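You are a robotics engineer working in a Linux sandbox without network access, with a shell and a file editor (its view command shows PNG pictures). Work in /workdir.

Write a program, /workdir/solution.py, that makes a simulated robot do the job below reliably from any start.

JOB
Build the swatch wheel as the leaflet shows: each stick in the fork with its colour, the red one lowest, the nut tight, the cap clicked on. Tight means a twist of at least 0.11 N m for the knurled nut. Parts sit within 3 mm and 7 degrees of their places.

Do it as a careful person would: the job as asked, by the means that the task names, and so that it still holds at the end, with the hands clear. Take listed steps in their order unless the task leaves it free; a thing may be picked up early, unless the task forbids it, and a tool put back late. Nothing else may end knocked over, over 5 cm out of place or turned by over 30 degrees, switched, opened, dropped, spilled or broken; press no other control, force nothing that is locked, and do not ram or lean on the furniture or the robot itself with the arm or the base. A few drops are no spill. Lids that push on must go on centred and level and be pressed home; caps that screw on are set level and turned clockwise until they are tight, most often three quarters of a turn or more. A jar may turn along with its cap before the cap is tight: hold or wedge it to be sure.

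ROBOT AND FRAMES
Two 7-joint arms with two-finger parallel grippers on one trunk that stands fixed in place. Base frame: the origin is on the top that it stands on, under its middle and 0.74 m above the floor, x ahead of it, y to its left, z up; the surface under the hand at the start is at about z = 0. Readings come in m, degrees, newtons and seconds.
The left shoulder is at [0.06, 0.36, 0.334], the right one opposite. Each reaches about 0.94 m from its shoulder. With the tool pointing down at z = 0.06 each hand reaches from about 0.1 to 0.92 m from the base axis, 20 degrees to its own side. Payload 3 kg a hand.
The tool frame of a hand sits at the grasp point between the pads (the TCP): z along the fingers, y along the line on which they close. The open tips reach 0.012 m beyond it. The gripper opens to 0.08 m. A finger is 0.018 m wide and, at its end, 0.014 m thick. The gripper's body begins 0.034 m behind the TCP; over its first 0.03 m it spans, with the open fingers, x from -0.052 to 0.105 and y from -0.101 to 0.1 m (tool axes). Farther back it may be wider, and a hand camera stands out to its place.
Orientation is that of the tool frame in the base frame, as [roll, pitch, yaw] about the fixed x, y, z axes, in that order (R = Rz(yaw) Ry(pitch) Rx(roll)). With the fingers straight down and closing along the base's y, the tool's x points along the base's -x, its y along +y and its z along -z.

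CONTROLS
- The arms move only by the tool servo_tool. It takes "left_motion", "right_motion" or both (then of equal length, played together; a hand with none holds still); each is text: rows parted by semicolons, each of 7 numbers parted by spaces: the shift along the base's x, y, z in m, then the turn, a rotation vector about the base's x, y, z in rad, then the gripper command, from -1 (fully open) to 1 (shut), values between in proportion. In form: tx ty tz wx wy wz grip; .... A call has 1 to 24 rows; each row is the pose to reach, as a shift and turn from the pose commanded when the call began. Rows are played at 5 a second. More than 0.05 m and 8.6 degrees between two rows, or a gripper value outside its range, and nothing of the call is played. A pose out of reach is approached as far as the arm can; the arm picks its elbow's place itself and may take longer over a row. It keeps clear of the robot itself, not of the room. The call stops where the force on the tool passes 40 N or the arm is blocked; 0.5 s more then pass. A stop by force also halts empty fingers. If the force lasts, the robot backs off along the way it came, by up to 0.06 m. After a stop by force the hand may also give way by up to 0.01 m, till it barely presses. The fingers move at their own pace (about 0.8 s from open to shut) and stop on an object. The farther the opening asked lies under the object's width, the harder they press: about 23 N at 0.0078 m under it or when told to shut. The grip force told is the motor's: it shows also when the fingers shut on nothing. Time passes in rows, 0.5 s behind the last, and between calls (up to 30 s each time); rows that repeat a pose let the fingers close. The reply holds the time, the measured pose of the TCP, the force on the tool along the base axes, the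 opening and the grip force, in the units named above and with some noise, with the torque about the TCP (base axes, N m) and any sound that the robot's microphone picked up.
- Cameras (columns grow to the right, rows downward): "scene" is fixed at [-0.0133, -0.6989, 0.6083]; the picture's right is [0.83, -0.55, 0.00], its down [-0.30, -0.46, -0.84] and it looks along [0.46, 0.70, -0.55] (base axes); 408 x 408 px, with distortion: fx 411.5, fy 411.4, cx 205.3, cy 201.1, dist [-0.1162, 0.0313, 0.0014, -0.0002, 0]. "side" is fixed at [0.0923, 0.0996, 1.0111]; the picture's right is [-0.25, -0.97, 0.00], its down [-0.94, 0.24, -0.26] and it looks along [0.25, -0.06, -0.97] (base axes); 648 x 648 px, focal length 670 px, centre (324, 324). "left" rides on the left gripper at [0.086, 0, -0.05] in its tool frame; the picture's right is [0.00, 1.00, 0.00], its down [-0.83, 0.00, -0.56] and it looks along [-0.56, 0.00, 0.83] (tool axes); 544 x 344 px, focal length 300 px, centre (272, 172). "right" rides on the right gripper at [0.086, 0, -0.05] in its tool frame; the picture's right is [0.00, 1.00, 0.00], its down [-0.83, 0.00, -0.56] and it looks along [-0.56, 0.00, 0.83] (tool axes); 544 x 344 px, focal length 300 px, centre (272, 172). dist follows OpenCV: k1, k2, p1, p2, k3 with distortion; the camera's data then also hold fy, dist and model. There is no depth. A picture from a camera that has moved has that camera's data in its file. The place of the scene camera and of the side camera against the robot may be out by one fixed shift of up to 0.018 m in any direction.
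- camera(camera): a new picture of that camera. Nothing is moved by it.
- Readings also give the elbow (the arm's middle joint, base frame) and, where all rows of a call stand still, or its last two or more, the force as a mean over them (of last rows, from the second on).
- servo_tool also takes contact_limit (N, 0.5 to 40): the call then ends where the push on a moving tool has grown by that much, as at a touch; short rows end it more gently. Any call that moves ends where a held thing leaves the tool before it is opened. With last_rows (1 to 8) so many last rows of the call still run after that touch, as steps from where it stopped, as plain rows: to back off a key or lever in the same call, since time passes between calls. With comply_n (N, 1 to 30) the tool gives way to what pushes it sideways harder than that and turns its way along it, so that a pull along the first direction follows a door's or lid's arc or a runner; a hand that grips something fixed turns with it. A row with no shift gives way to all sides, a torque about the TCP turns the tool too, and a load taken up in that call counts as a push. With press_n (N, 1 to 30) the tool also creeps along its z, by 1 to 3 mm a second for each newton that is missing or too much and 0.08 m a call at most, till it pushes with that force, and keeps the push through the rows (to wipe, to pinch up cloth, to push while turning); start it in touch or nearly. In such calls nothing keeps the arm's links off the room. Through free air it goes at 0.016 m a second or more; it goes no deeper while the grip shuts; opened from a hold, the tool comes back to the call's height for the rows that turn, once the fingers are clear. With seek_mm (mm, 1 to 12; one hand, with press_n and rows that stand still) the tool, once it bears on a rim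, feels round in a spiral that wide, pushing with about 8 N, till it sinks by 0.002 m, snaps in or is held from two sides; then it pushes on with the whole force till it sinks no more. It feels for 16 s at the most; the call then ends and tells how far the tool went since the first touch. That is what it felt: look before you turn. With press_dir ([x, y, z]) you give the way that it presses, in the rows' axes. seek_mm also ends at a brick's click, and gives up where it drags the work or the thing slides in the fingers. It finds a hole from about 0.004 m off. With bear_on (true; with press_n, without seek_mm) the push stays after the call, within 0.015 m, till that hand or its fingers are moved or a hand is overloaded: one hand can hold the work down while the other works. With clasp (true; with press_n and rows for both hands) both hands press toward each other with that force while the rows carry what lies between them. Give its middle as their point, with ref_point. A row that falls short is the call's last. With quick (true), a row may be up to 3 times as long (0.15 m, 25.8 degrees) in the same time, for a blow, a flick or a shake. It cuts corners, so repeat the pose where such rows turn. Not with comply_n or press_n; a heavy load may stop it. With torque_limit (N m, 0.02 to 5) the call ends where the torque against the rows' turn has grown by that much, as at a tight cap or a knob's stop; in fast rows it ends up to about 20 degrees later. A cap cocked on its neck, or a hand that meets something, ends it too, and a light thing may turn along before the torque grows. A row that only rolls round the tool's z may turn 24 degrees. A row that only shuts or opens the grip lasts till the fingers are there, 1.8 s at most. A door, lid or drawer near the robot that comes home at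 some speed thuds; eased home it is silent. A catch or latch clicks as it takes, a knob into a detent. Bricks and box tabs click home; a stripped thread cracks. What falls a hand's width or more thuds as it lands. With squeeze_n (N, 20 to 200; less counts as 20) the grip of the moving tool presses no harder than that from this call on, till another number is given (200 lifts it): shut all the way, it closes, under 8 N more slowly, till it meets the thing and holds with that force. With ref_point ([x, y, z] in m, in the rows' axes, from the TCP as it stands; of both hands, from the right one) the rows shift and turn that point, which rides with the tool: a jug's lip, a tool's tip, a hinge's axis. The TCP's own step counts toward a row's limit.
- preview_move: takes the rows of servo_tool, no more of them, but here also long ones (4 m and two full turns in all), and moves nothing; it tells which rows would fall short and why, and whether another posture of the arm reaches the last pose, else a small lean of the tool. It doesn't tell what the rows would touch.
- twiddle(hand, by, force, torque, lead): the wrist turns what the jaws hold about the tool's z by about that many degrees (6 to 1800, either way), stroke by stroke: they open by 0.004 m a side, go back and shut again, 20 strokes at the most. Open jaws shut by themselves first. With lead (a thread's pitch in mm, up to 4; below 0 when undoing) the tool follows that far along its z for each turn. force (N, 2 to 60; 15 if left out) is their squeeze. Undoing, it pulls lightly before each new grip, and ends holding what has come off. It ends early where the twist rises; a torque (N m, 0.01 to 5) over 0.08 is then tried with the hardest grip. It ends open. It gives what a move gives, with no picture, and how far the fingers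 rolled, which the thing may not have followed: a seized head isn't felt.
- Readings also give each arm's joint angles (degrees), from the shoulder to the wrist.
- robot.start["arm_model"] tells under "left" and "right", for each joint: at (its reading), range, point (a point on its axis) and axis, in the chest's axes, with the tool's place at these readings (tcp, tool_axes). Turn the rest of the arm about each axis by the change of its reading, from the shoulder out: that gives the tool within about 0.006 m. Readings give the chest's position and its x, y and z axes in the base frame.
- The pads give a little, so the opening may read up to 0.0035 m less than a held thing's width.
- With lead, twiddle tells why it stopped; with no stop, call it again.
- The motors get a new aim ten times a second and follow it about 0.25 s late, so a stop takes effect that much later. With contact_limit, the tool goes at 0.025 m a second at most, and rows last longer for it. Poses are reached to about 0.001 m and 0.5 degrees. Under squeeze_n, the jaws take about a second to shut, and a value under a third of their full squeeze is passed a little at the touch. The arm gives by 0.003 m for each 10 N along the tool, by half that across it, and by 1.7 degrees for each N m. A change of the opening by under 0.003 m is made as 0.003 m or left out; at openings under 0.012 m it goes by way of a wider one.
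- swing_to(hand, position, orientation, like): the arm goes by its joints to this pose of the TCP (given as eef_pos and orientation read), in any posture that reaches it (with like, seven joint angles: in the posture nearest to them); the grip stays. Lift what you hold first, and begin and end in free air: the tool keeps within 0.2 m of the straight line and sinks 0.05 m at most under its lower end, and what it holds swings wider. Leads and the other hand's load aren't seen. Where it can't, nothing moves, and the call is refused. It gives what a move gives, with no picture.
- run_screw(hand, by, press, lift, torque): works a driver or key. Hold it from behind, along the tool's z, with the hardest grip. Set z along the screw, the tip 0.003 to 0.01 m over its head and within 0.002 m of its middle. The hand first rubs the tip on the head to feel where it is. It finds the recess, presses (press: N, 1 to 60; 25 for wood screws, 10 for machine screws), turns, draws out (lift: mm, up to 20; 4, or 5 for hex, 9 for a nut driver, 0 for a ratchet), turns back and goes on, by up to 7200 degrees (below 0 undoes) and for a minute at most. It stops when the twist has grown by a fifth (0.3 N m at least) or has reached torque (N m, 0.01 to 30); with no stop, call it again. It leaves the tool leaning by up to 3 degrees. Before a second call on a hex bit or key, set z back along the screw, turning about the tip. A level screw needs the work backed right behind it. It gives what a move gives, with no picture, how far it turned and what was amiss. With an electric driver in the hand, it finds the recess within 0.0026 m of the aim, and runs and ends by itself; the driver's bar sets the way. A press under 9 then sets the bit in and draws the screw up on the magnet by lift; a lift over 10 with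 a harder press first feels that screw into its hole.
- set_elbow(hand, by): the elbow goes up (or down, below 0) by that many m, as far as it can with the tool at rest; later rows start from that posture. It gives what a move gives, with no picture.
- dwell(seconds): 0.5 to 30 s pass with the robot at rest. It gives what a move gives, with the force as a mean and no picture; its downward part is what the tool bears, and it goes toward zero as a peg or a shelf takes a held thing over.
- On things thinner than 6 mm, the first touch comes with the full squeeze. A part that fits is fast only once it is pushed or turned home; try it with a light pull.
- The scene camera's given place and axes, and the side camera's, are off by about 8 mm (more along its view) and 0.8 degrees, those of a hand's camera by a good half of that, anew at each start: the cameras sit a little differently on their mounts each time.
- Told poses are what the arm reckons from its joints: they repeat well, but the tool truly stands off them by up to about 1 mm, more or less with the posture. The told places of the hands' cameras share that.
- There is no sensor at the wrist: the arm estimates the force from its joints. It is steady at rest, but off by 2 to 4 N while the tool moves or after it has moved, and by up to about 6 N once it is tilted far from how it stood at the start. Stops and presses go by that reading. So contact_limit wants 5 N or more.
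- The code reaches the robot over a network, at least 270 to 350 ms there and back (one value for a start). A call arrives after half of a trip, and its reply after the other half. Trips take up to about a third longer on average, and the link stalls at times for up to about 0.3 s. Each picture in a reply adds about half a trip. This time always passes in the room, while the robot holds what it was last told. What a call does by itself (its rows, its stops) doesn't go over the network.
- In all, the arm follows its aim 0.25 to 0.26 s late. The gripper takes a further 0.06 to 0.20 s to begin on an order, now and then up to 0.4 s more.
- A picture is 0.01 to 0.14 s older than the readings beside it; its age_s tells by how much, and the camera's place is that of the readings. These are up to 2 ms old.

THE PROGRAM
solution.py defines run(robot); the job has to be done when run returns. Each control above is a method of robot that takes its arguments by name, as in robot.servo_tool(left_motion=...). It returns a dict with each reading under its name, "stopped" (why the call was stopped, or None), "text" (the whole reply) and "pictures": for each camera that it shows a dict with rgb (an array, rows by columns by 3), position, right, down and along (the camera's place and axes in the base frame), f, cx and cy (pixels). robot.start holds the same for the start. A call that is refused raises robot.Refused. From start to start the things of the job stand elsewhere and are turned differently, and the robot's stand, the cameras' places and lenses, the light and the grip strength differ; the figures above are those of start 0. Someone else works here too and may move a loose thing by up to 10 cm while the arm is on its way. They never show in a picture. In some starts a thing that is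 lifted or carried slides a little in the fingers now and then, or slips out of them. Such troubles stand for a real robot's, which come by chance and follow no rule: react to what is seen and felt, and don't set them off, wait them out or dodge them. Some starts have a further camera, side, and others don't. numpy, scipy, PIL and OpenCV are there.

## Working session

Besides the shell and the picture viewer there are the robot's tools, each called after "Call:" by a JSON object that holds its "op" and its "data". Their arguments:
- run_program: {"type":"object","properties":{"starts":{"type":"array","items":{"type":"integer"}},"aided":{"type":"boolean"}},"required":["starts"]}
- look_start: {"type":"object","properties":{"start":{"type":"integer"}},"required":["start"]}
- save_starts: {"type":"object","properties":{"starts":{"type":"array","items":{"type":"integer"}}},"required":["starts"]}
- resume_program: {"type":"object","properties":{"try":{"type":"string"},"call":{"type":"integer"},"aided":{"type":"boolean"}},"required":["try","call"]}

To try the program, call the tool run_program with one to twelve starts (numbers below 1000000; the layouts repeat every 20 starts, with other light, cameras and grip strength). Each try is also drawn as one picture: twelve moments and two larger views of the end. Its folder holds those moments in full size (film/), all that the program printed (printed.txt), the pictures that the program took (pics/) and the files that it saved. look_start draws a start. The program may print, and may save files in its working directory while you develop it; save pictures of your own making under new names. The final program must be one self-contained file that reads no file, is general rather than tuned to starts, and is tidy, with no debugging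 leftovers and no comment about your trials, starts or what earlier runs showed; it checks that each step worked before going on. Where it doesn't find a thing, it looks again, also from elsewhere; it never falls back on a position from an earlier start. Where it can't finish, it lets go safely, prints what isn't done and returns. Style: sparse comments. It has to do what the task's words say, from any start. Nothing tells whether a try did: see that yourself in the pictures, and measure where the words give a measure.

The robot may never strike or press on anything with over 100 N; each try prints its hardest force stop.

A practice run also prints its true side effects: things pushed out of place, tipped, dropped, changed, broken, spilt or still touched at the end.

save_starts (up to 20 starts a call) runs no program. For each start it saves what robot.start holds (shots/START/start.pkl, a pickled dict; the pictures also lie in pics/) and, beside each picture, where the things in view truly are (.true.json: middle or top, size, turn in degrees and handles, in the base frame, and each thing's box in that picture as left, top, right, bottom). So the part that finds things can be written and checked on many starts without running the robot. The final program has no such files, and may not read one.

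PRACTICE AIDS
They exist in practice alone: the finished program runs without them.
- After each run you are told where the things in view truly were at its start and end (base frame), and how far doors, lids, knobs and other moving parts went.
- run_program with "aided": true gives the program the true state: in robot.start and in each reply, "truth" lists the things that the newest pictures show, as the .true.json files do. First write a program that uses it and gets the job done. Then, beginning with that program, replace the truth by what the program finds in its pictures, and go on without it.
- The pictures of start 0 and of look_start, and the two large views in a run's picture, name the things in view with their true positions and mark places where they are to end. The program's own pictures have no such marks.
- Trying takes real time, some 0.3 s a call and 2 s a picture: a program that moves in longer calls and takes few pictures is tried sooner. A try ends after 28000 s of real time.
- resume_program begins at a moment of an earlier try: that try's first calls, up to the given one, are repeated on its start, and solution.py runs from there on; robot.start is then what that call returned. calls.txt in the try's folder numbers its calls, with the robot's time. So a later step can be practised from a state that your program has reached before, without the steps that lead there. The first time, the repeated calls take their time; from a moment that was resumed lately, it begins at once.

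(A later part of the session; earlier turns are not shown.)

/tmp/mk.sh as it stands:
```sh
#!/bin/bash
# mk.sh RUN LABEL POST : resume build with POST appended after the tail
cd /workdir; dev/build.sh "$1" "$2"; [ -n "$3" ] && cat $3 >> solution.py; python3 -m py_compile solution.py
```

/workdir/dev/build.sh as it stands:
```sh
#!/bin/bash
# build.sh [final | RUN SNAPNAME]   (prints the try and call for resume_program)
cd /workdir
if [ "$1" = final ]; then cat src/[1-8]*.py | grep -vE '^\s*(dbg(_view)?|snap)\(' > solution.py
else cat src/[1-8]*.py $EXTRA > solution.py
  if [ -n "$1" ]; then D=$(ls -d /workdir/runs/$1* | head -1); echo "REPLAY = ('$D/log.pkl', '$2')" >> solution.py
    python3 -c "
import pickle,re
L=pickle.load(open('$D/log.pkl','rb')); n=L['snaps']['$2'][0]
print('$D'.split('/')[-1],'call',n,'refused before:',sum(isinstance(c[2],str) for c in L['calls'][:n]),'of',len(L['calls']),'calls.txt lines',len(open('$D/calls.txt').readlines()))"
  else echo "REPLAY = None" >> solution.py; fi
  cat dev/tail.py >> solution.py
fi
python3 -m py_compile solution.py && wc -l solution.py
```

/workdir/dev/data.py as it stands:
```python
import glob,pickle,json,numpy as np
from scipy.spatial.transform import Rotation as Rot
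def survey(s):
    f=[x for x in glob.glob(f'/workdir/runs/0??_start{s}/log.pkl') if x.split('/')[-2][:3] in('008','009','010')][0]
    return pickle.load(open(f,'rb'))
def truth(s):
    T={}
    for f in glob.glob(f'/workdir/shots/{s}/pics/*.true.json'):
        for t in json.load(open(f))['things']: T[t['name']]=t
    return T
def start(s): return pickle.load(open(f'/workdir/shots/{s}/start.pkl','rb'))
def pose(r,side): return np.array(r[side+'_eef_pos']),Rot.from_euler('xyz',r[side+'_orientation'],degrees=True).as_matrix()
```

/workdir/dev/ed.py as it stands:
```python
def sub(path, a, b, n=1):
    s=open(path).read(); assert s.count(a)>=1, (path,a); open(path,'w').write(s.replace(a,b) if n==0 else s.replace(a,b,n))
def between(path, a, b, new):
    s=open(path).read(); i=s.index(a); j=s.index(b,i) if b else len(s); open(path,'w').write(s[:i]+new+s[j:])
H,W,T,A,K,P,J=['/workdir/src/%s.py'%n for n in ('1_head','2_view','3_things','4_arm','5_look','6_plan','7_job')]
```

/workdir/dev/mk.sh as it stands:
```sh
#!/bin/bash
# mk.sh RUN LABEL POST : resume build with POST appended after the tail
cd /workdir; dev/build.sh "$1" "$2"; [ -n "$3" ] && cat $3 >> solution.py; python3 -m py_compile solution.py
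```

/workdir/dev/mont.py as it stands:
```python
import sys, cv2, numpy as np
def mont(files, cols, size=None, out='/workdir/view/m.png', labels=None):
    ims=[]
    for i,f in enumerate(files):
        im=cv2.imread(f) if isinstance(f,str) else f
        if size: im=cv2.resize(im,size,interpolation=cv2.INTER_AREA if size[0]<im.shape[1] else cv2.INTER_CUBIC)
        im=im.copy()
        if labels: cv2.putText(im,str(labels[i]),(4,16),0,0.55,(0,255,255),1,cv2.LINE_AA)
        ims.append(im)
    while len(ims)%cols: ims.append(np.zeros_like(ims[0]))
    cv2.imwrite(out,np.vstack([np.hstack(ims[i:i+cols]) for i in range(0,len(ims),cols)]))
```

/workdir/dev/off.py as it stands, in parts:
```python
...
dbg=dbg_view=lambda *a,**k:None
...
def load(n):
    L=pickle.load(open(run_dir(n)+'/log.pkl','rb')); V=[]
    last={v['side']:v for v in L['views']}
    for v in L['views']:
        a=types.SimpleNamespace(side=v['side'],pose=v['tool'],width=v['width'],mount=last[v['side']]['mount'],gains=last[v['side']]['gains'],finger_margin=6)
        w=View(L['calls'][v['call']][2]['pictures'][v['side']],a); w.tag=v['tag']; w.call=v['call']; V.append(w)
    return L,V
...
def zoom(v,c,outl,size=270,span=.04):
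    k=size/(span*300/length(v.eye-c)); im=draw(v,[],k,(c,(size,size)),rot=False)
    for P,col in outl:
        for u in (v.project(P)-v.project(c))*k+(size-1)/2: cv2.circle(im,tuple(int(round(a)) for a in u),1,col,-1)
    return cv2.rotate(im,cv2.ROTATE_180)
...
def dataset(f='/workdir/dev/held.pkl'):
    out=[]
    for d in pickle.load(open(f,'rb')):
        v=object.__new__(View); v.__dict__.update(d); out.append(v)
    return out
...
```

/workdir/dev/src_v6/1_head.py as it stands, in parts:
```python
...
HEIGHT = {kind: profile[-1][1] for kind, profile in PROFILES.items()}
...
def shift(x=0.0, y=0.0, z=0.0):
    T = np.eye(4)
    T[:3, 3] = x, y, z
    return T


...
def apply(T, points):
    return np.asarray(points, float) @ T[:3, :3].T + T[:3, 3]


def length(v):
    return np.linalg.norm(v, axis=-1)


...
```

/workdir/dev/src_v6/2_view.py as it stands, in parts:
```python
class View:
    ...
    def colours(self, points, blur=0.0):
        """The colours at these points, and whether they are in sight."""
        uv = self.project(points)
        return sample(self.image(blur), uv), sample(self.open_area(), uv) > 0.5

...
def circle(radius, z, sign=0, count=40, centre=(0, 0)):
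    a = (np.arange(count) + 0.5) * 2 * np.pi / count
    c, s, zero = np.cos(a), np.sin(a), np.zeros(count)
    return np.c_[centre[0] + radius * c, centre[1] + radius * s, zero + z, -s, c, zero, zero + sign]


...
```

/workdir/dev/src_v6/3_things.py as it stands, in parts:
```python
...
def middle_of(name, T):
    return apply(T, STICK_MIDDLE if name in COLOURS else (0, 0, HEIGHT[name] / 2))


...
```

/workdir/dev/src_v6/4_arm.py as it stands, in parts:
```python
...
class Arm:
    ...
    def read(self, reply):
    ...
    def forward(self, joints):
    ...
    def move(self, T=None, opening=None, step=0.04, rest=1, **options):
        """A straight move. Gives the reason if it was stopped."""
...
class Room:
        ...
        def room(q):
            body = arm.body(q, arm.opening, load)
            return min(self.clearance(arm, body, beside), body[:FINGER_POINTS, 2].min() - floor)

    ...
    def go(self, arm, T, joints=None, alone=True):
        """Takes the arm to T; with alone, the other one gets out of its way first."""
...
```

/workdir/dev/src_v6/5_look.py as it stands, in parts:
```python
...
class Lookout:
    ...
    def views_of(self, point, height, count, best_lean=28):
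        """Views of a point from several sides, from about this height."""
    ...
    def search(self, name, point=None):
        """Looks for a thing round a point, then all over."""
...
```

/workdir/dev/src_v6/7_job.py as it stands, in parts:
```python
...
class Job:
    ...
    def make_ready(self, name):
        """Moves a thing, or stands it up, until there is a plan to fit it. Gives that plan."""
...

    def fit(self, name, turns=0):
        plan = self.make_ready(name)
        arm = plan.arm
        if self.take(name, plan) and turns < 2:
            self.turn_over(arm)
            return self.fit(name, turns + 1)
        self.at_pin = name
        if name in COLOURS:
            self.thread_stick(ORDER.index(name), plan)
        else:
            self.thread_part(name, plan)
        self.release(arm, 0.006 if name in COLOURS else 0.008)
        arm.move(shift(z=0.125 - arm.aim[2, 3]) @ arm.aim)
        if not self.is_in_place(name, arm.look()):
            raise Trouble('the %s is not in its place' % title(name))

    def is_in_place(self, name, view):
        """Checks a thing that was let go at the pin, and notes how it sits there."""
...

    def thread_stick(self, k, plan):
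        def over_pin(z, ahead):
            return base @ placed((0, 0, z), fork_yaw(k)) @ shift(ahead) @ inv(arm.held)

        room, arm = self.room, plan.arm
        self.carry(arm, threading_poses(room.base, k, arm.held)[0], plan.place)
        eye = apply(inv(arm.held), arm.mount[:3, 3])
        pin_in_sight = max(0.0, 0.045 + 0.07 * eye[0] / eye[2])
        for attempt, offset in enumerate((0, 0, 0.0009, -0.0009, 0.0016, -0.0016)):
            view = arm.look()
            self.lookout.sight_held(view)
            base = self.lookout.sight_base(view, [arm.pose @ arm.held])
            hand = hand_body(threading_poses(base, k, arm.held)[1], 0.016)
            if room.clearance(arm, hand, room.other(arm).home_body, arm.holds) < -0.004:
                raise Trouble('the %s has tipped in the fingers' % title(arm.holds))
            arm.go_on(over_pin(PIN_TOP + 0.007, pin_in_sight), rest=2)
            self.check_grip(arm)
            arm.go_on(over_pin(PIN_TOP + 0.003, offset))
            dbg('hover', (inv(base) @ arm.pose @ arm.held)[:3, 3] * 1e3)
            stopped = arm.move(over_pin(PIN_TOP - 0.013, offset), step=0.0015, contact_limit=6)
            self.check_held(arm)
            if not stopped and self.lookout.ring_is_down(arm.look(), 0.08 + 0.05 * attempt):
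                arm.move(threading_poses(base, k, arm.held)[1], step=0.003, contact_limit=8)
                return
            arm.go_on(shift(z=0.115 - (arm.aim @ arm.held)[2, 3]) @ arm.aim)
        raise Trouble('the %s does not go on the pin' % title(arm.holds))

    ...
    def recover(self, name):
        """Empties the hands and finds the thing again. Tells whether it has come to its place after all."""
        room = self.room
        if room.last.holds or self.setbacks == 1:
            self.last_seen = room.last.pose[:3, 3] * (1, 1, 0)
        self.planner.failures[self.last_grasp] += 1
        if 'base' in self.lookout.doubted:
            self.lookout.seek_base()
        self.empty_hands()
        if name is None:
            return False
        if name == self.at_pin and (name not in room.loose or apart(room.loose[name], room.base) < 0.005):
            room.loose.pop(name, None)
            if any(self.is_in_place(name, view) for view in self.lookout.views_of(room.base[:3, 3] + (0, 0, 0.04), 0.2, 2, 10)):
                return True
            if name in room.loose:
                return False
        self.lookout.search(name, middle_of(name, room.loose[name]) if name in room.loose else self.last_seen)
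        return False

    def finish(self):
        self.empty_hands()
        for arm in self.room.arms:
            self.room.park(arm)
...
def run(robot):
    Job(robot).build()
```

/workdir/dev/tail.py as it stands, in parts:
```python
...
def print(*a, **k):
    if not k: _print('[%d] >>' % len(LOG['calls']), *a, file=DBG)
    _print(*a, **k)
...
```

View /workdir/view/a.png

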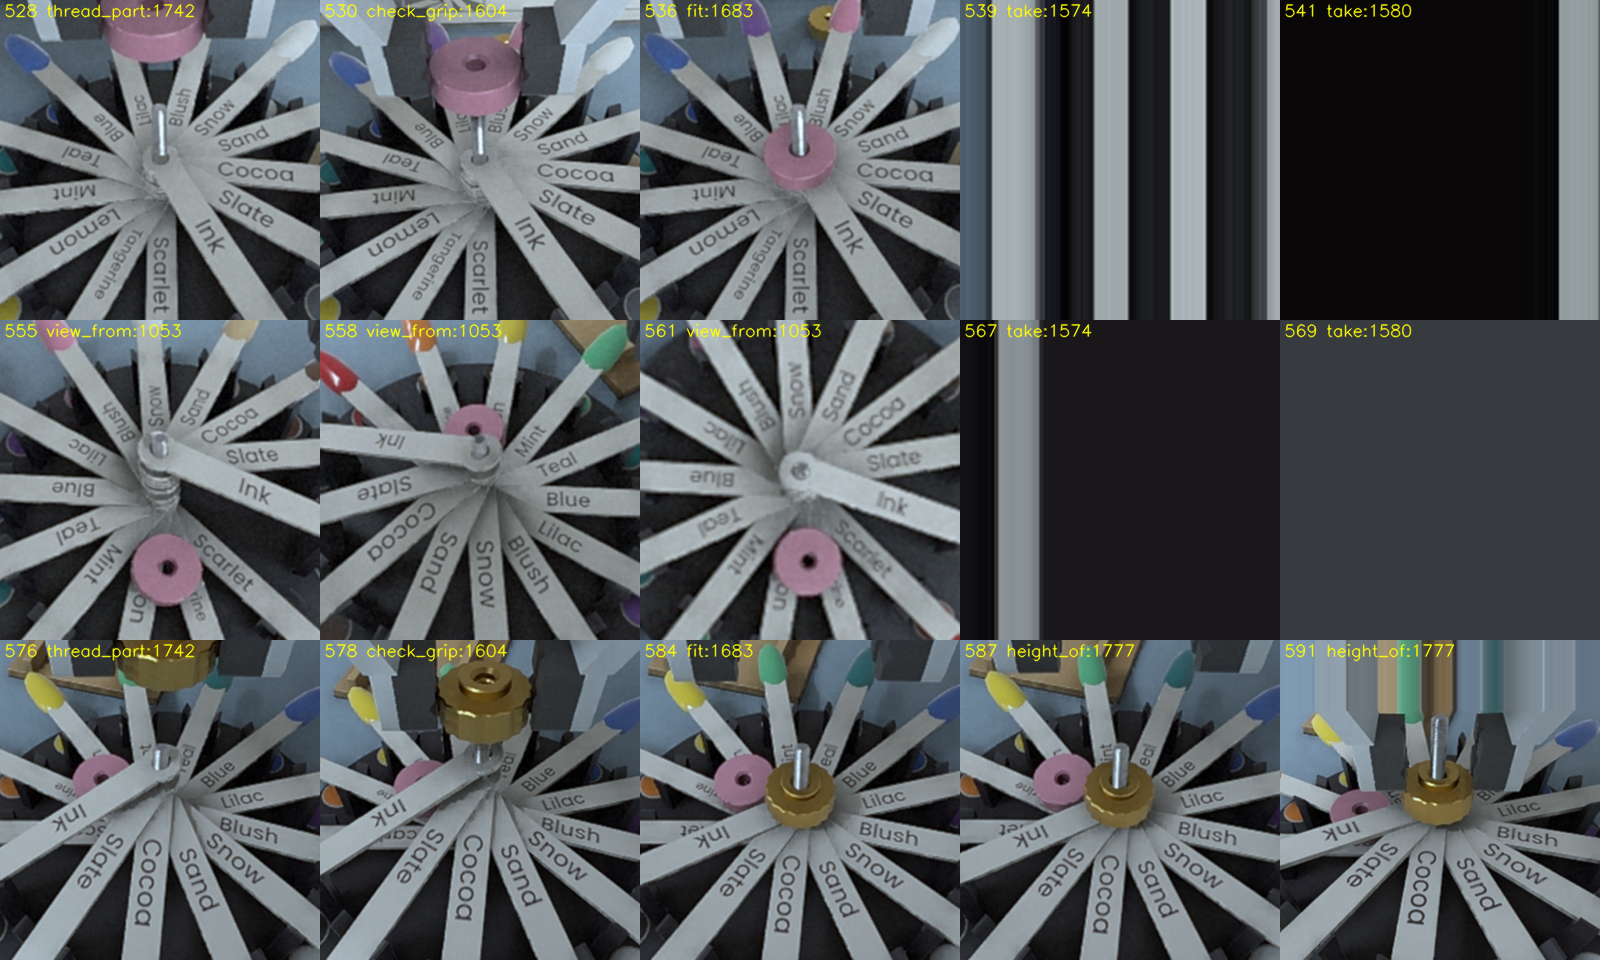

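```bash
cd /workdir/dev; python3 - <<'E'
from ed import *
sub(J,"""    def fit(self, name, turns=0):
        plan = self.make_ready(name)
""","""    def fit(self, name, turns=0):
        if name == 'nut' and self.setbacks and not self.is_seen_in_place('washer'):
            self.lookout.search('washer', self.room.base[:3, 3])
            self.fit('washer')
        plan = self.make_ready(name)
""")
sub(J,"""    def thread_stick(self, k, plan):
""","""    def is_seen_in_place(self, name):
        views = self.lookout.views_of(self.room.base[:3, 3] + (0, 0, 0.04), 0.2, 2, 10)
        return any(self.is_in_place(name, view) for view in views)

    def thread_stick(self, k, plan):
""")
sub(J,"""            if any(self.is_in_place(name, view) for view in self.lookout.views_of(room.base[:3, 3] + (0, 0, 0.04), 0.2, 2, 10)):
""","""            if self.is_seen_in_place(name):
""")
E
cat > x9.py <<'E'

_carry9, F9 = Job.carry, []
def carry(self, arm, T, joints=None):
    if arm.holds == 'nut' and not F9:
        F9.append(1)
        q = arm.joints + 0.32 * (joints - arm.joints)
        self.room.go(arm, arm.forward(q)[0], q)
        print('INJECT drop', (arm.pose[:3, 3] * 1e3).round())
        arm.move(opening=arm.width + 0.005); arm.move(opening=0.0)
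    _carry9(self, arm, T, joints)
Job.carry = carry
E
./mk.sh 049_start124 nut dev/x9.py; grep -E "^\[(5[45][0-9])\]" ../runs/049_start124/dbg.txt | cut -c1-170 | head -24
```

```text
049_start124 call 537 refused before: 0 of 611 calls.txt lines 611
1978 solution.py
[540] view 130 take
[540] part nut [452.4  -67.91  -0.09] [ 0.27 -0.24 -0.07] 0.7405
[541]   l [452.3 -68.4  38.5] w 0.0388 F [ 2.9  1.9 -0.1] q [ 48.2  34.   -0.6 119.    0.7  27.2  47.3] 
[542] view 131 take
[542] part nut [452.22 -67.97  -0.11] [-0.19 -0.06 -0.02] 0.3963
[543]   l [452.3 -68.2  13.8] w 0.0388 F [ 0.2  1.5 -0.4] q [ 48.1  37.4  -0.5 117.9   0.8  24.8  47.2] 
[544]   l [452.3 -68.2  13.9] w 0.0252 F [ 0.   0.4 -0.2] q [ 48.   37.4  -0.4 117.9   0.6  24.8  46.8] 
[545]   l [452.2 -67.9  33.8] w 0.0252 F [0.2 0.  0.7] q [ 48.   34.5  -0.5 118.9   0.6  26.7  46.9] 
[546]   l [452.3 -67.5 114.1] w 0.0252 F [ 1.1  1.7 -0.2] q [ 48.   24.2  -0.5 120.8   0.3  35.1  47. ] 
[547]   l [408.7 -66.7 118. ] w 0.0252 F [ 2.5  1.9 -0.2] q [ 50.5  20.    0.3 127.1  -0.2  33.   50.7] 
[547] >> INJECT drop nut 0.32 [409. -67. 118.]
[548]   l [409.  -66.8 117.9] w 0.0304 F [2.4 1.9 0. ] q [ 50.4  20.    0.3 127.   -0.2  33.1  50.6] 
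[549]   l [409.  -66.8 117.8] w 0.0 F [2.3 1.8 0.1] q [ 50.4  20.    0.3 127.   -0.2  33.   50.6] 
[550]   l [319.7 -50.1 124.4] w 0.0 F [ 1.6  0.8 -1.9] q [ 55.   10.9   2.6 140.4  -1.1  28.6  58.3] 
[551]   l [319.8 -49.9 124. ] w 0.0 F [ 1.5  0.9 -2.2] q [ 54.9  11.    2.6 140.4  -1.   28.8  58.1] 
[551] >> Setback: the nut slipped out of the fingers
[552]   l [319.8 -49.9 124.1] w 0.0 F [ 1.4  1.  -2.3] q [ 54.9  11.    2.6 140.4  -1.   28.8  58.1] 
[553]   l [319.8 -49.9 124. ] w 0.01 F [ 1.6  0.9 -2.2] q [ 54.9  11.    2.6 140.4  -1.   28.8  58.1] 
[554]   l [325.9 -52.5 127.3] w 0.01 F [2.6 1.2 0. ] q [ 56.2  14.2   0.6 132.2   2.8  43.2   9.5] 
[555]   l [326.  -52.5 127.5] w 0.08 F [2.2 0.9 0. ] q [ 56.2  14.1   0.6 132.3   2.8  43.2   9.6] 
[556] view 132 view_from
[556] base [319.88 -50.3   -0.08] [-0.   -0.    0.01] 0.9379
[556] on pin nut 73.4007 0.3731
[557]   l [313.3 -47.7 127.6] w 0.08 F [ 1.4  0.3 -0.3] q [  60.1    8.4   -2.3  147.6   -7.7   14.4 -160.1] 
```

```bash
cd /workdir/dev; python3 - <<'E'
from ed import *
sub(J,"""        if name == 'nut' and self.setbacks and not self.is_seen_in_place('washer'):
            self.lookout.search('washer', self.room.base[:3, 3])
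            self.fit('washer')
""","")
sub(J,"""        self.lookout.search(name, middle_of(name, room.loose[name]) if name in room.loose else self.last_seen)
        return False
""","""        self.lookout.search(name, middle_of(name, room.loose[name]) if name in room.loose else self.last_seen)
        if name == 'nut' and room.stack and not self.is_seen_in_place('washer'):  # a falling nut can throw it off
            self.lookout.search('washer', room.base[:3, 3])
            self.fit('washer')
        return False
""")
E
./mk.sh 049_start124 nut dev/x9.py
```

```text
049_start124 call 537 refused before: 0 of 611 calls.txt lines 611
1978 solution.py
```

Call:
{"op": "resume_program", "data": {"try": "049_start124", "call": 537}}

```text
start 124: the program ran to its end; ended at 1379 s after 168 calls; force stops 0; side effects: none; picture: runs/050_start124/film.png
truly, at the start (base frame, m): hub collar middle [0.193, -0.135, 0.006], turned 107.0 degrees; red display stick middle [0.314, 0.178, 0.018], turned -16.0 degrees; orange display stick middle [0.284, -0.283, 0.018], turned 33.0 degrees; yellow display stick middle [0.341, 0.271, 0.018], turned -16.0 degrees; green display stick middle [0.296, 0.117, 0.018], turned -16.0 degrees; teal display stick middle [0.319, -0.336, 0.018], turned 33.0 degrees; blue display stick middle [0.323, 0.209, 0.018], turned -16.0 degrees; purple display stick middle [0.267, -0.256, 0.018], turned 33.0 degrees; pink display stick middle [0.354, -0.39, 0.018], turned 33.0 degrees; white display stick middle [0.305, 0.148, 0.018], turned -16.0 degrees; beige display stick middle [0.301, -0.309, 0.018], turned 33.0 degrees; brown display stick middle [0.332, 0.24, 0.018], turned -16.0 degrees; grey display stick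 middle [0.287, 0.086, 0.018], turned -16.0 degrees; black display stick middle [0.336, -0.363, 0.018], turned 33.0 degrees; hub washer middle [0.114, -0.025, 0.004], turned -163.0 degrees; knurled nut middle [0.452, -0.068, 0.006], turned 48.0 degrees
truly, at the end (base frame, m): hub collar middle [0.32, -0.05, 0.018], turned 85.0 degrees; red display stick middle [0.265, -0.05, 0.026], turned 180.0 degrees; orange display stick middle [0.271, -0.024, 0.028], turned 152.0 degrees; yellow display stick middle [0.289, -0.004, 0.03], turned 124.0 degrees; green display stick middle [0.314, 0.005, 0.032], turned 97.0 degrees; teal display stick middle [0.34, 0.002, 0.034], turned 69.0 degrees; blue display stick middle [0.362, -0.013, 0.037], turned 42.0 degrees; purple display stick middle [0.374, -0.037, 0.039], turned 14.0 degrees; pink display stick middle [0.373, -0.064, 0.041], turned -14.0 degrees; white display stick middle [0.361, -0.086, 0.043], turned -41.0 degrees; beige display stick middle [0.34, -0.101, 0.045], turned -69.0 degrees; brown display stick middle [0.314, -0.105, 0.047], turned -96.0 degrees; grey display stick middle [0.289, -0.096, 0.049], turned -124.0 degrees; black display stick middle [0.271, -0.076, 0.051], turned -152.0 degrees; hub washer middle [0.32, -0.05, 0.053], turned 89.0 degrees; knurled nut middle [0.32, -0.05, 0.063], turned 114.0 degrees
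INJECT drop [409. -67. 118.]
Setback: the nut slipped out of the fingers
Setback: the nut is not where it was
Setback: the nut is not in its place
Setback: the nut is not down on the pin
Setback: the nut is not down on the pin
Setback: the nut is not down on the pin
Not done: tighten the nut, fit the cap, click the cap on.
calls 705 views 163 cpu 30
```

```bash
cd /workdir; grep -vE "^\[[0-9]+\]   [lr] |view |\] base " runs/050_start124/dbg.txt | cut -c1-200 | head -70; cd dev; cat > t52.py <<'E'
from off import *
L,V=load('050_start124')
c=np.array([.32,-.05,.05])
idx=[i for i,v in enumerate(V) if v.call>=550 and v.colours(c[None])[1].all()]
idx=idx[:10]+idx[-10:]
mont([zoom(V[i],c,[],size=300,span=.1) for i in idx],5,None,'/workdir/view/a.png',['%d %s'%(V[i].call,V[i].tag) for i in idx])
E
python3 t52.py
```

```text
[537] ==== STEP nut
[537] PLAN nut left 0.15 lean 0 [ 0.  0. 14.] False [ 47.5   24.15   0.   120.91  -0.    34.92  47.5 ] [ 57.66  10.94  -0.   140.44  -0.    28.61  57.66]
[540] part nut [452.02 -67.99  -0.09] [-0.11 -0.31 -0.07] 0.7448
[542] part nut [452.41 -68.08  -0.07] [ 0.39 -0.09  0.02] 0.4079
[547] >> INJECT drop [409. -67. 118.]
[551] >> Setback: the nut slipped out of the fingers
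[556] on pin nut 73.5335 0.4072
[559] on pin nut 74.1567 0.2219
[562] search found nut [433.28  35.55  12.48]
[565] on pin washer 48.7559 0.8851
[569] route 2
[574] route 2
[578] examine nut (array([433.35,  35.7 ,  12.72]), array([ 0.99, -0.17, -0.  ])) [0.93 0.91 0.39 0.93 0.9  0.38 0.93 0.91 0.39]
[578] PLAN nut right 0.19 lean 0 [ 0.  0. 14.] False [ 46.15  19.96  -0.   127.96  -0.01  32.07  55.81] [ 20.26  -4.71   0.01 165.21   0.    19.49  65.26]
[585] part nut [432.95  36.25  12.7 ] [-0.4   0.54 -0.02] 0.9907
[587] part nut [432.86  36.02  12.48] [-0.09 -0.22 -0.22] 0.9568
[608] examine nut (array([ 384.78, -234.58,   12.73]), array([ 0.7 , -0.71,  0.  ])) [0.81 0.83 0.31 0.8  0.8  0.33 0.8  0.83 0.34]
[608] PLAN nut left 0.94 lean -22 [ 2.   0.  16.5] False [  58.39   65.04    1.3    44.65    3.96   91.7  -166.78] [-12.64  29.04   3.83 113.83  24.75  79.66  22.33]
[611] route 2
[616] part nut [ 384.85 -235.91   12.45] [ 0.07 -1.33 -0.28] 0.8457
[618] part nut [ 384.76 -234.92   12.05] [-0.09  0.99 -0.4 ] 0.7687
[622] route 3
[630] PLAN nut right 1.28 lean 0 [ 0.  0. 14.] False [57.5  60.92 -0.   55.12 -0.01 63.95 77.5 ] [ 50.05   0.61   0.   155.58  -0.    23.8  -39.96]
[635] part nut [480.92 309.43  -0.26] [-1.3   6.91 -0.26] 0.887
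[637] part nut [486.6  310.71  -0.27] [ 5.68  1.27 -0.01] 0.0428
[637] >> Setback: the nut is not where it was
[643] search found nut [515.16 219.69  -0.07]
[646] on pin washer 48.8258 0.8527
[646] PLAN nut left 1.97 lean 30 [ 0.    0.   16.89] False [  1.77  11.04   4.39 141.73  53.94  36.81  49.25] [ -6.03  20.96   3.16 123.79  21.43  60.17  27.3 ]
[646] route 3
[651] part nut [516.09 218.68  -0.25] [ 0.93 -1.01 -0.18] 0.9632
[653] part nut [516.05 217.81  -0.58] [-0.03 -0.87 -0.33] 0.7566
[663] PLAN nut left 1.5 lean 0 [ 0.  0. 14.] False [  7.66   8.63  -0.   146.33   0.    25.02  67.66] [ 57.68  10.97  -0.   140.39  -0.    28.62  57.68]
[666] part nut [510.13 298.95  -0.2 ] [-0.25 -0.5  -0.2 ] 0.8634
[668] part nut [509.85 298.09  -0.8 ] [-0.27 -0.87 -0.6 ] 0.6906
[672] route 2
[676] held nut [-0.03 -0.27 -0.04] [0.   0.02 0.  ] 0.5141 [ 0.08 -0.12 -0.75] [ 0.04  2.63 -0.  ] 0.8114 1.0202 SLID
[678] held nut [-0.02 -0.11 -0.  ] [ 0.   -0.01 -0.  ] 0.7755 [ 1.24  0.03 -0.74] [ 0.  -0.8 -0. ] 0.8002 0.1731 
[680] entry [ 0.04 -0.33 77.7 ]
[682] held nut [0.07 0.01 0.02] [ 0.    0.03 -0.  ] 0.78 [ 0.77  0.06 -0.43] [-0.01 -0.21 -0.  ] 0.7586 0.1156 
[684] held nut [-0.02  0.2  -0.02] [-0.01  0.03 -0.  ] 0.7891 [ 0.76  0.21 -0.49] [-0.04 -0.28 -0.  ] 0.7466 0.1517 
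[687] entry [-2.22 -0.43 54.49]
[688] down [-1.24  0.07 61.68]
[691] on pin nut 62.6973 0.4033
[691] >> Setback: the nut is not in its place
[694] on pin nut 53.3068 0.8182
[694] ==== STEP tighten
[697] on pin nut 61.9861 0.4411
[697] >> Setback: the nut is not down on the pin
[700] on pin nut 62.2885 0.3742
[700] >> Setback: the nut is not down on the pin
[703] on pin nut 62.2342 0.4392
[703] >> Setback: the nut is not down on the pin
[703] ==== STEP end
[705] >> Not done: tighten the nut, fit the cap, click the cap on.
```

View /workdir/view/a.png

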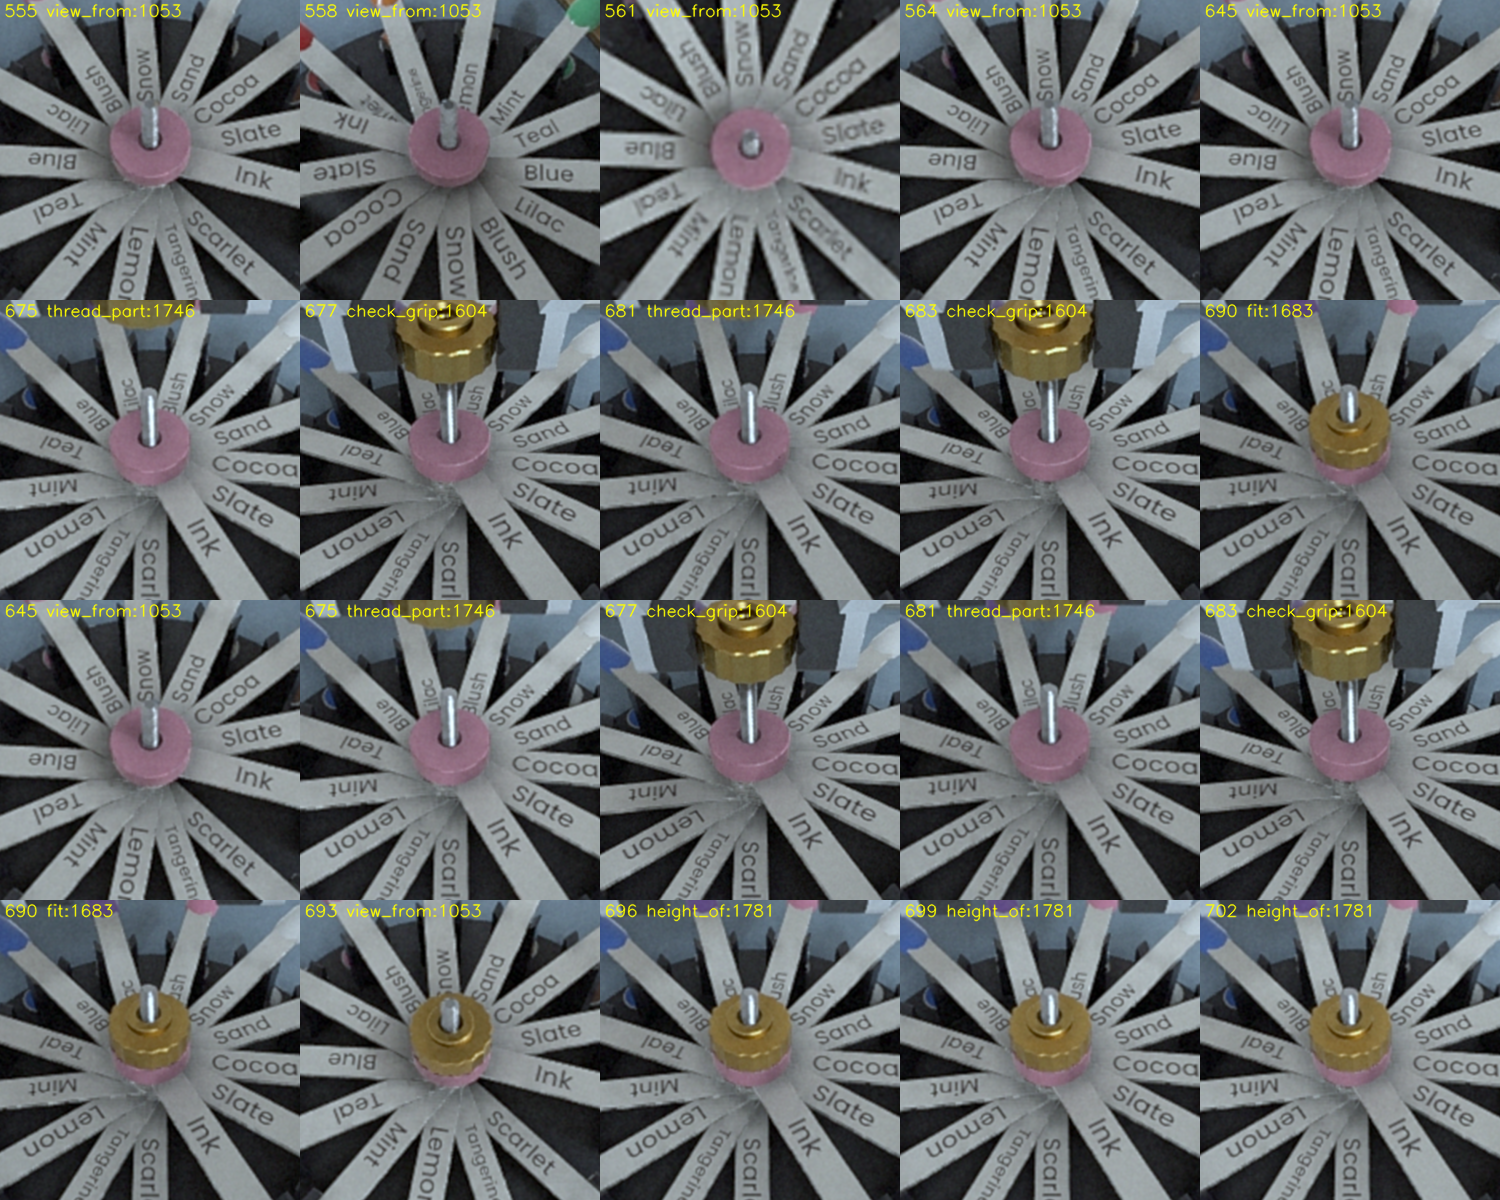

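```bash
cd /workdir/dev; cat > t53.py <<'E'
from off import *
import re,os
out=[]
for d in sorted(glob.glob('/workdir/runs/0[345]*')):
    if not os.path.exists(d+'/dbg.txt') or not os.path.exists(d+'/log.pkl'): continue
    name=d.split('/')[-1]
    if int(name[:3])<36: continue
    txt=open(d+'/dbg.txt').read()
    m=re.findall(r'view (\d+) take\n\[\d+\] part nut \[([^\]]*)\] \[[^\]]*\] ([\d.]+)',txt)
    if not m: continue
    try: L,V=load(name)
    except Exception as e: print(name,e); continue
    for i,p,s in m:
        v=V[int(i)]; v.run=name; v.p=np.array(p.split(),float)/1e3; v.share=float(s); v.i=int(i); out.append(v.__dict__)
pickle.dump(out,open('nuts.pkl','wb')); print(len(out))
E
python3 t53.py; grep -h "on pin" ../runs/04[0-2]*/dbg.txt ../runs/03[68]*/dbg.txt | awk '$6>0.45{if(!($4 in m)||$5<m[$4])m[$4]=$5}END{for(k in m)print k,m[k]}'; cat ../src/2_view.py | sed -n 1,176p
```

```text
112
cap 72.5382
nut 58.7823
washer 48.1307
collar 10.4633
class View:
    """A picture of a hand camera, with the tool's pose at that moment."""

    def __init__(self, picture, arm):
        self.arm, self.tool, self.width = arm, arm.pose.copy(), arm.width
        self.rgb = np.asarray(picture['rgb'], np.float32)
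        self.focal = np.array([picture['f'], picture.get('fy') or picture['f']], float)
        self.centre = np.array([picture['cx'], picture['cy']], float) - 0.5
        self.dist = np.array(picture['dist'] if picture.get('dist') is not None else np.zeros(5), float)

    @property
    def camera(self):
        return self.tool @ self.arm.mount

    @property
    def eye(self):
        return self.camera[:3, 3]

    def eye_in(self, T):
        return apply(inv(T), self.eye)

    def at_level(self, point, z):
        """The point of that level which shows in the same pixel."""
        return self.eye + (point - self.eye) * (self.eye[2] - z) / (self.eye[2] - point[2])

    def project(self, points):
        P = apply(inv(self.camera), points)
        xy = np.clip(P[..., :2] / np.maximum(P[..., 2:], 1e-3), -20, 20)
        if self.dist.any():
            k1, k2, p1, p2, k3 = self.dist
            r2 = np.minimum((xy ** 2).sum(-1, keepdims=True), 1.5)
            xy = xy * (1 + r2 * (k1 + r2 * (k2 + r2 * k3)) + 2 * (xy @ [[p2], [p1]])) + r2 * [p2, p1]
        return xy * self.focal + self.centre

    def image(self, blur=0.0):
        """The picture with the camera's colour cast taken out."""
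        rgb = self.rgb * self.arm.gains
        return cv2.GaussianBlur(rgb, (0, 0), blur) if blur > 0.3 else rgb

    def open_area(self):
        """1 where the fingers are not in the way."""
        mask = np.ones(self.rgb.shape[:2], np.float32)
        w = self.width / 2
        for side in (-1, 1):
            corners = np.vstack([grid((-0.0105, 0.0105), (w - 0.0005, w + 0.016), [0.013]),
                                 grid((-0.012, 0.012), (w - 0.0005, w + 0.034), [-0.035])])
            uv = self.project(apply(self.tool, corners * [1, side, 1]))
            hull = cv2.convexHull(uv.round().astype(np.int32))
            cv2.fillConvexPoly(mask, hull, 0)
            cv2.polylines(mask, [hull], True, 0, self.arm.finger_margin)
        mask[:3] = mask[-3:] = mask[:, :3] = mask[:, -3:] = 0
        return mask

    def colours(self, points, blur=0.0):
        """The colours at these points, and whether they are in sight."""
        uv = self.project(points)
        return sample(self.image(blur), uv), sample(self.open_area(), uv) > 0.5

    def plan(self, z, cell):
        """The picture laid out on the level z: its points, their colours and which are in sight."""
        axis = self.camera[:3, 2]
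        height = self.eye[2] - z
        middle = self.eye[:2] + axis[:2] * height / max(-axis[2], 0.5)
        low = np.maximum(middle - 1.4 * height, (-0.15, -0.72))
        high = np.minimum(middle + 1.4 * height, (0.85, 0.82))
        x, y = np.meshgrid(np.arange(low[0], high[0], cell), np.arange(low[1], high[1], cell), indexing='ij')
        points = np.stack([x, y, np.full_like(x, z)], -1)
        return (points,) + self.colours(points, 0.4 * cell * self.focal[0] / height)


def sample(image, uv):
    flat = uv.reshape(-1, 2).astype(np.float32)
    rows = np.zeros((len(flat) // 1024 + 1, 1024, 2), np.float32)
    rows.reshape(-1, 2)[:len(flat)] = flat
    values = cv2.remap(image, rows, None, cv2.INTER_LINEAR).reshape(-1, *image.shape[2:])
    return values[:len(flat)].reshape(uv.shape[:-1] + image.shape[2:])


# An outline is an array of rows: a point, the edge's direction (anticlockwise as seen), and a
# sign that is 1 where the inside is lighter, -1 where it is darker and 0 where either may be.
def circle(radius, z, sign=0, count=40, centre=(0, 0)):
    a = (np.arange(count) + 0.5) * 2 * np.pi / count
    c, s, zero = np.cos(a), np.sin(a), np.zeros(count)
    return np.c_[centre[0] + radius * c, centre[1] + radius * s, zero + z, -s, c, zero, zero + sign]


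def rim(radius, low, high, eye, sign=0, count=40, bore=False):
    """The edge of a flat disc, or of a bore in it, as it shows against what lies behind."""
    rows = circle(radius, high, sign, count)
    facing = ((eye - rows[:, :3])[:, :2] * rows[:, :2]).sum(1) > 0
    rows[facing != bore, 2] = low
    return rows


def silhouette(profile, eye, count=80):
    """The outline of a convex turned body, given by (radius, z) pairs."""
    P = np.vstack([circle(r, z, count=48)[:, :3] for r, z in profile])
    back = eye / length(eye)
    u = np.cross((0.3, 0.5, 0.01), back)
    flat = (P - eye) @ np.c_[u, np.cross(back, u)] / ((eye - P) @ back)[:, None]
    hull = cv2.convexHull((flat * 1e3).astype(np.float32), returnPoints=False)[:, 0]
    steps, spans = (np.roll(a[hull], -1, 0) - a[hull] for a in (P, flat))
    run = np.r_[0, np.cumsum(length(spans))]
    at = (np.arange(count) + 0.5) * run[-1] / count
    i = np.searchsorted(run, at) - 1
    part = ((at - run[i]) / (run[i + 1] - run[i]))[:, None]
    return np.c_[P[hull][i] + part * steps[i], steps[i] / length(steps[i])[:, None], np.zeros(count)]


def image_edges(view, T, outline):
    """Pixels and outward unit normals of an outline in the picture."""
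    uv = view.project(apply(T, outline[:, :3]))
    along = view.project(apply(T, outline[:, :3] + 1e-4 * outline[:, 3:6])) - uv
    return uv, along[:, ::-1] * [-1, 1] / np.maximum(length(along), 1e-9)[:, None]


def contrast(step, sign):
    """A step of colour as one number. Without a sign, hue counts for more than shade."""
    light = step.mean(-1)
    return np.where(sign == 0, np.hypot(0.6 * light, 1.4 * length(step - light[..., None])), sign * light)


def outline_scores(view, outline, poses, blur=0.8):
    """How well the picture shows the outline at each of these poses, from 0 to 1."""
    image, clear = view.image(blur), view.open_area()
    normal = image_edges(view, poses[len(poses) // 2], outline)[1] * (0.6 + blur)
    poses = np.asarray(poses)
    uv = view.project(np.einsum('nij,mj->nmi', poses[:, :3, :3], outline[:, :3]) + poses[:, None, :3, 3])
    step = np.log((sample(image, uv - normal) + 25) / (sample(image, uv + normal) + 25))
    return (np.tanh(contrast(step, outline[:, 6]) / 0.2) * sample(clear, uv)).mean(1)


def find_edges(view, T, outline, reach):
    """The rows of an outline that are in sight, their normals, the edge's place along these, and how clear it is."""
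    uv, normal = image_edges(view, T, outline)
    seen = sample(view.open_area(), uv) > 0.5
    outline, uv, normal, image = outline[seen], uv[seen], normal[seen], view.image(0.6)
    steps = np.arange(-reach - 1, reach + 1.1, 0.5)
    spots = uv[:, None] + steps[:, None] * normal[:, None]
    beside = normal[:, None, ::-1] * [0.8, -0.8]
    profile = sum(sample(image, spots + k * beside) for k in (-1, 0, 1)) / 3
    slope = contrast(profile[:, :-2] - profile[:, 2:], outline[:, 6:])
    left, mid, right = slope[:, :-2], slope[:, 1:-1], slope[:, 2:]
    peaks = np.where((mid >= left) & (mid > right), mid, 0)
    best = (peaks * np.exp(-(steps[2:-2] / reach) ** 2)).argmax(1)
    left, mid, right, peak = (a[np.arange(len(best)), best] for a in (left, mid, right, peaks))
    offset = steps[2:-2][best] + 0.25 * np.clip((right - left) / np.maximum(2 * mid - left - right, 1e-6), -1, 1)
    dimness = np.clip(120 / (profile.mean((1, 2)) + 20), 1, 1.6)
    return outline, normal, (uv * normal).sum(1) + offset, np.clip((peak * dimness - 1.5) / 6, 0, 1)


def fit_outline(views, outline_from, start, spread, reaches=(4, 3, 2, 1.5)):
    """Fits a pose to the pictures' edges, in ever narrower searches (pixels).

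    outline_from takes the eye in the thing's frame. Gives the pose and the share of the outline in sight that was met.
    """
    def misses(x):
        T, glow = nudged(start, x * scale), x[6] * scale[6]
        return np.concatenate([(view.project(apply(T, outline[:, :3])) * normal).sum(1) + outline[:, 6] * glow - target
                               for view, (outline, normal, target, _) in zip(views, edges)])

    scale, x = np.r_[spread[:3], np.radians(spread[3:]), 0.3], np.zeros(7)
    for reach in reaches:
        pose = nudged(start, x * scale)
        edges = [find_edges(view, pose, outline_from(view.eye_in(pose)), reach) for view in views]
        trust, tolerance = np.concatenate([e[3] for e in edges]), max(0.35, 0.2 * reach)
        if len(trust) < 8:
            return pose, 0.0
        for _ in range(4):
            miss = misses(x)
            J = np.array([misses(x + 1e-3 * e) - miss for e in np.eye(7)]).T / 1e-3
            weight = trust / (1 + (miss / tolerance) ** 2) / (2 * tolerance) ** 2
            x = x - np.linalg.solve(J.T @ (J * weight[:, None]) + np.eye(7), J.T @ (weight * miss) + x)
    return nudged(start, x * scale), float((trust * (abs(misses(x)) < 0.9)).mean())
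```

```bash
cd /workdir/dev; cat > t54.py <<'E'
from off import *
D=dataset('nuts.pkl')
sel=D[1:-12:8][:12]+D[-12:]
mont([zoom(v,v.p+(0,0,.008),[],size=250,span=.04) for v in sel],6,None,'/workdir/view/a.png',['%s %d'%(v.run[:3]+v.run[9:],v.i) for v in sel])
E
python3 t54.py
```

```text
(no output)
```

View /workdir/view/a.png

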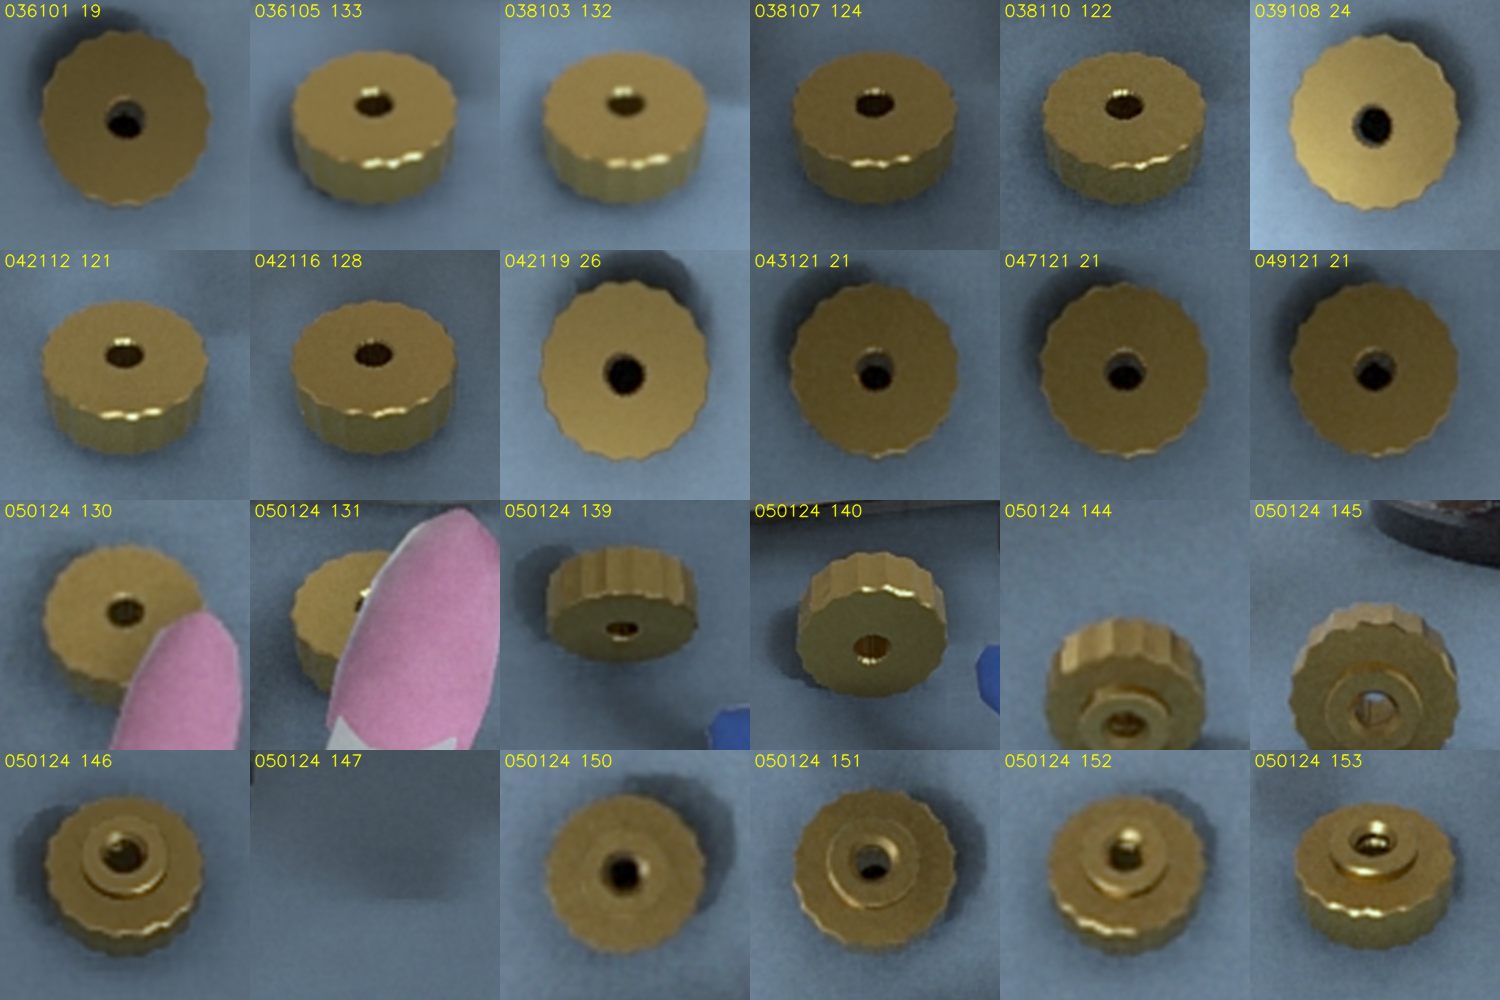

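```bash
cd /workdir/dev; cat > t55.py <<'E'
from off import *
D=dataset('nuts.pkl')
def stat(v,T):
    rings=np.array([circle(r,HEIGHT['nut'])[:,:3] for r in np.arange(.0045,.0101,.0005)])
    rgb,seen=v.colours(apply(T,rings),.7)
    light=np.log(rgb.mean(-1)+10)
    bend=abs(light-np.linspace(light[0],light[-1],len(light))).max(0)
    return np.percentile(bend,(30,50,70)), seen.mean()
rows=[]
for n,v in enumerate(D):
    if v.p[2]>.005 or v.share<.35: continue
    s,se=stat(v,shift(*v.p)); far=length(v.eye-v.p)>.15
    flip=(v.run.startswith('050') and v.i>140) or (v.run=='049_start124' and v.i>133)
    rows.append((flip,far,s,se,v.run,v.i))
for flip in (0,1):
  for far in (0,1):
    R=[r for r in rows if r[0]==flip and r[1]==far]; S=np.array([r[2] for r in R])
    print('flip',flip,'far',far,len(R),'min',S.min(0).round(3).tolist(),'max',S.max(0).round(3).tolist())
    if not flip: print([(r[4],r[5],r[2].round(3).tolist(),round(r[3],2)) for r in sorted(R,key=lambda r:-r[2][1])[:4]])
E
python3 t55.py
```

```text
flip 0 far 0 49 min [0.006, 0.008, 0.01] max [0.026, 0.032, 0.1]
[('038_start110', 19, [0.026, 0.032, 0.037], np.float64(1.0)), ('038_start110', 122, [0.026, 0.029, 0.04], np.float64(1.0)), ('038_start106', 113, [0.019, 0.028, 0.1], np.float64(1.0)), ('049_start124', 131, [0.02, 0.027, 0.033], np.float64(1.0))]
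flip 0 far 1 50 min [0.004, 0.006, 0.008] max [0.02, 0.029, 0.054]
[('049_start124', 130, [0.017, 0.029, 0.054], np.float64(1.0)), ('038_start110', 18, [0.019, 0.026, 0.031], np.float64(1.0)), ('038_start110', 121, [0.02, 0.024, 0.032], np.float64(1.0)), ('050_start124', 130, [0.018, 0.023, 0.049], np.float64(1.0))]
flip 1 far 0 3 min [0.129, 0.158, 0.265] max [0.187, 0.38, 0.518]
flip 1 far 1 4 min [0.048, 0.055, 0.07] max [0.144, 0.207, 0.281]
```

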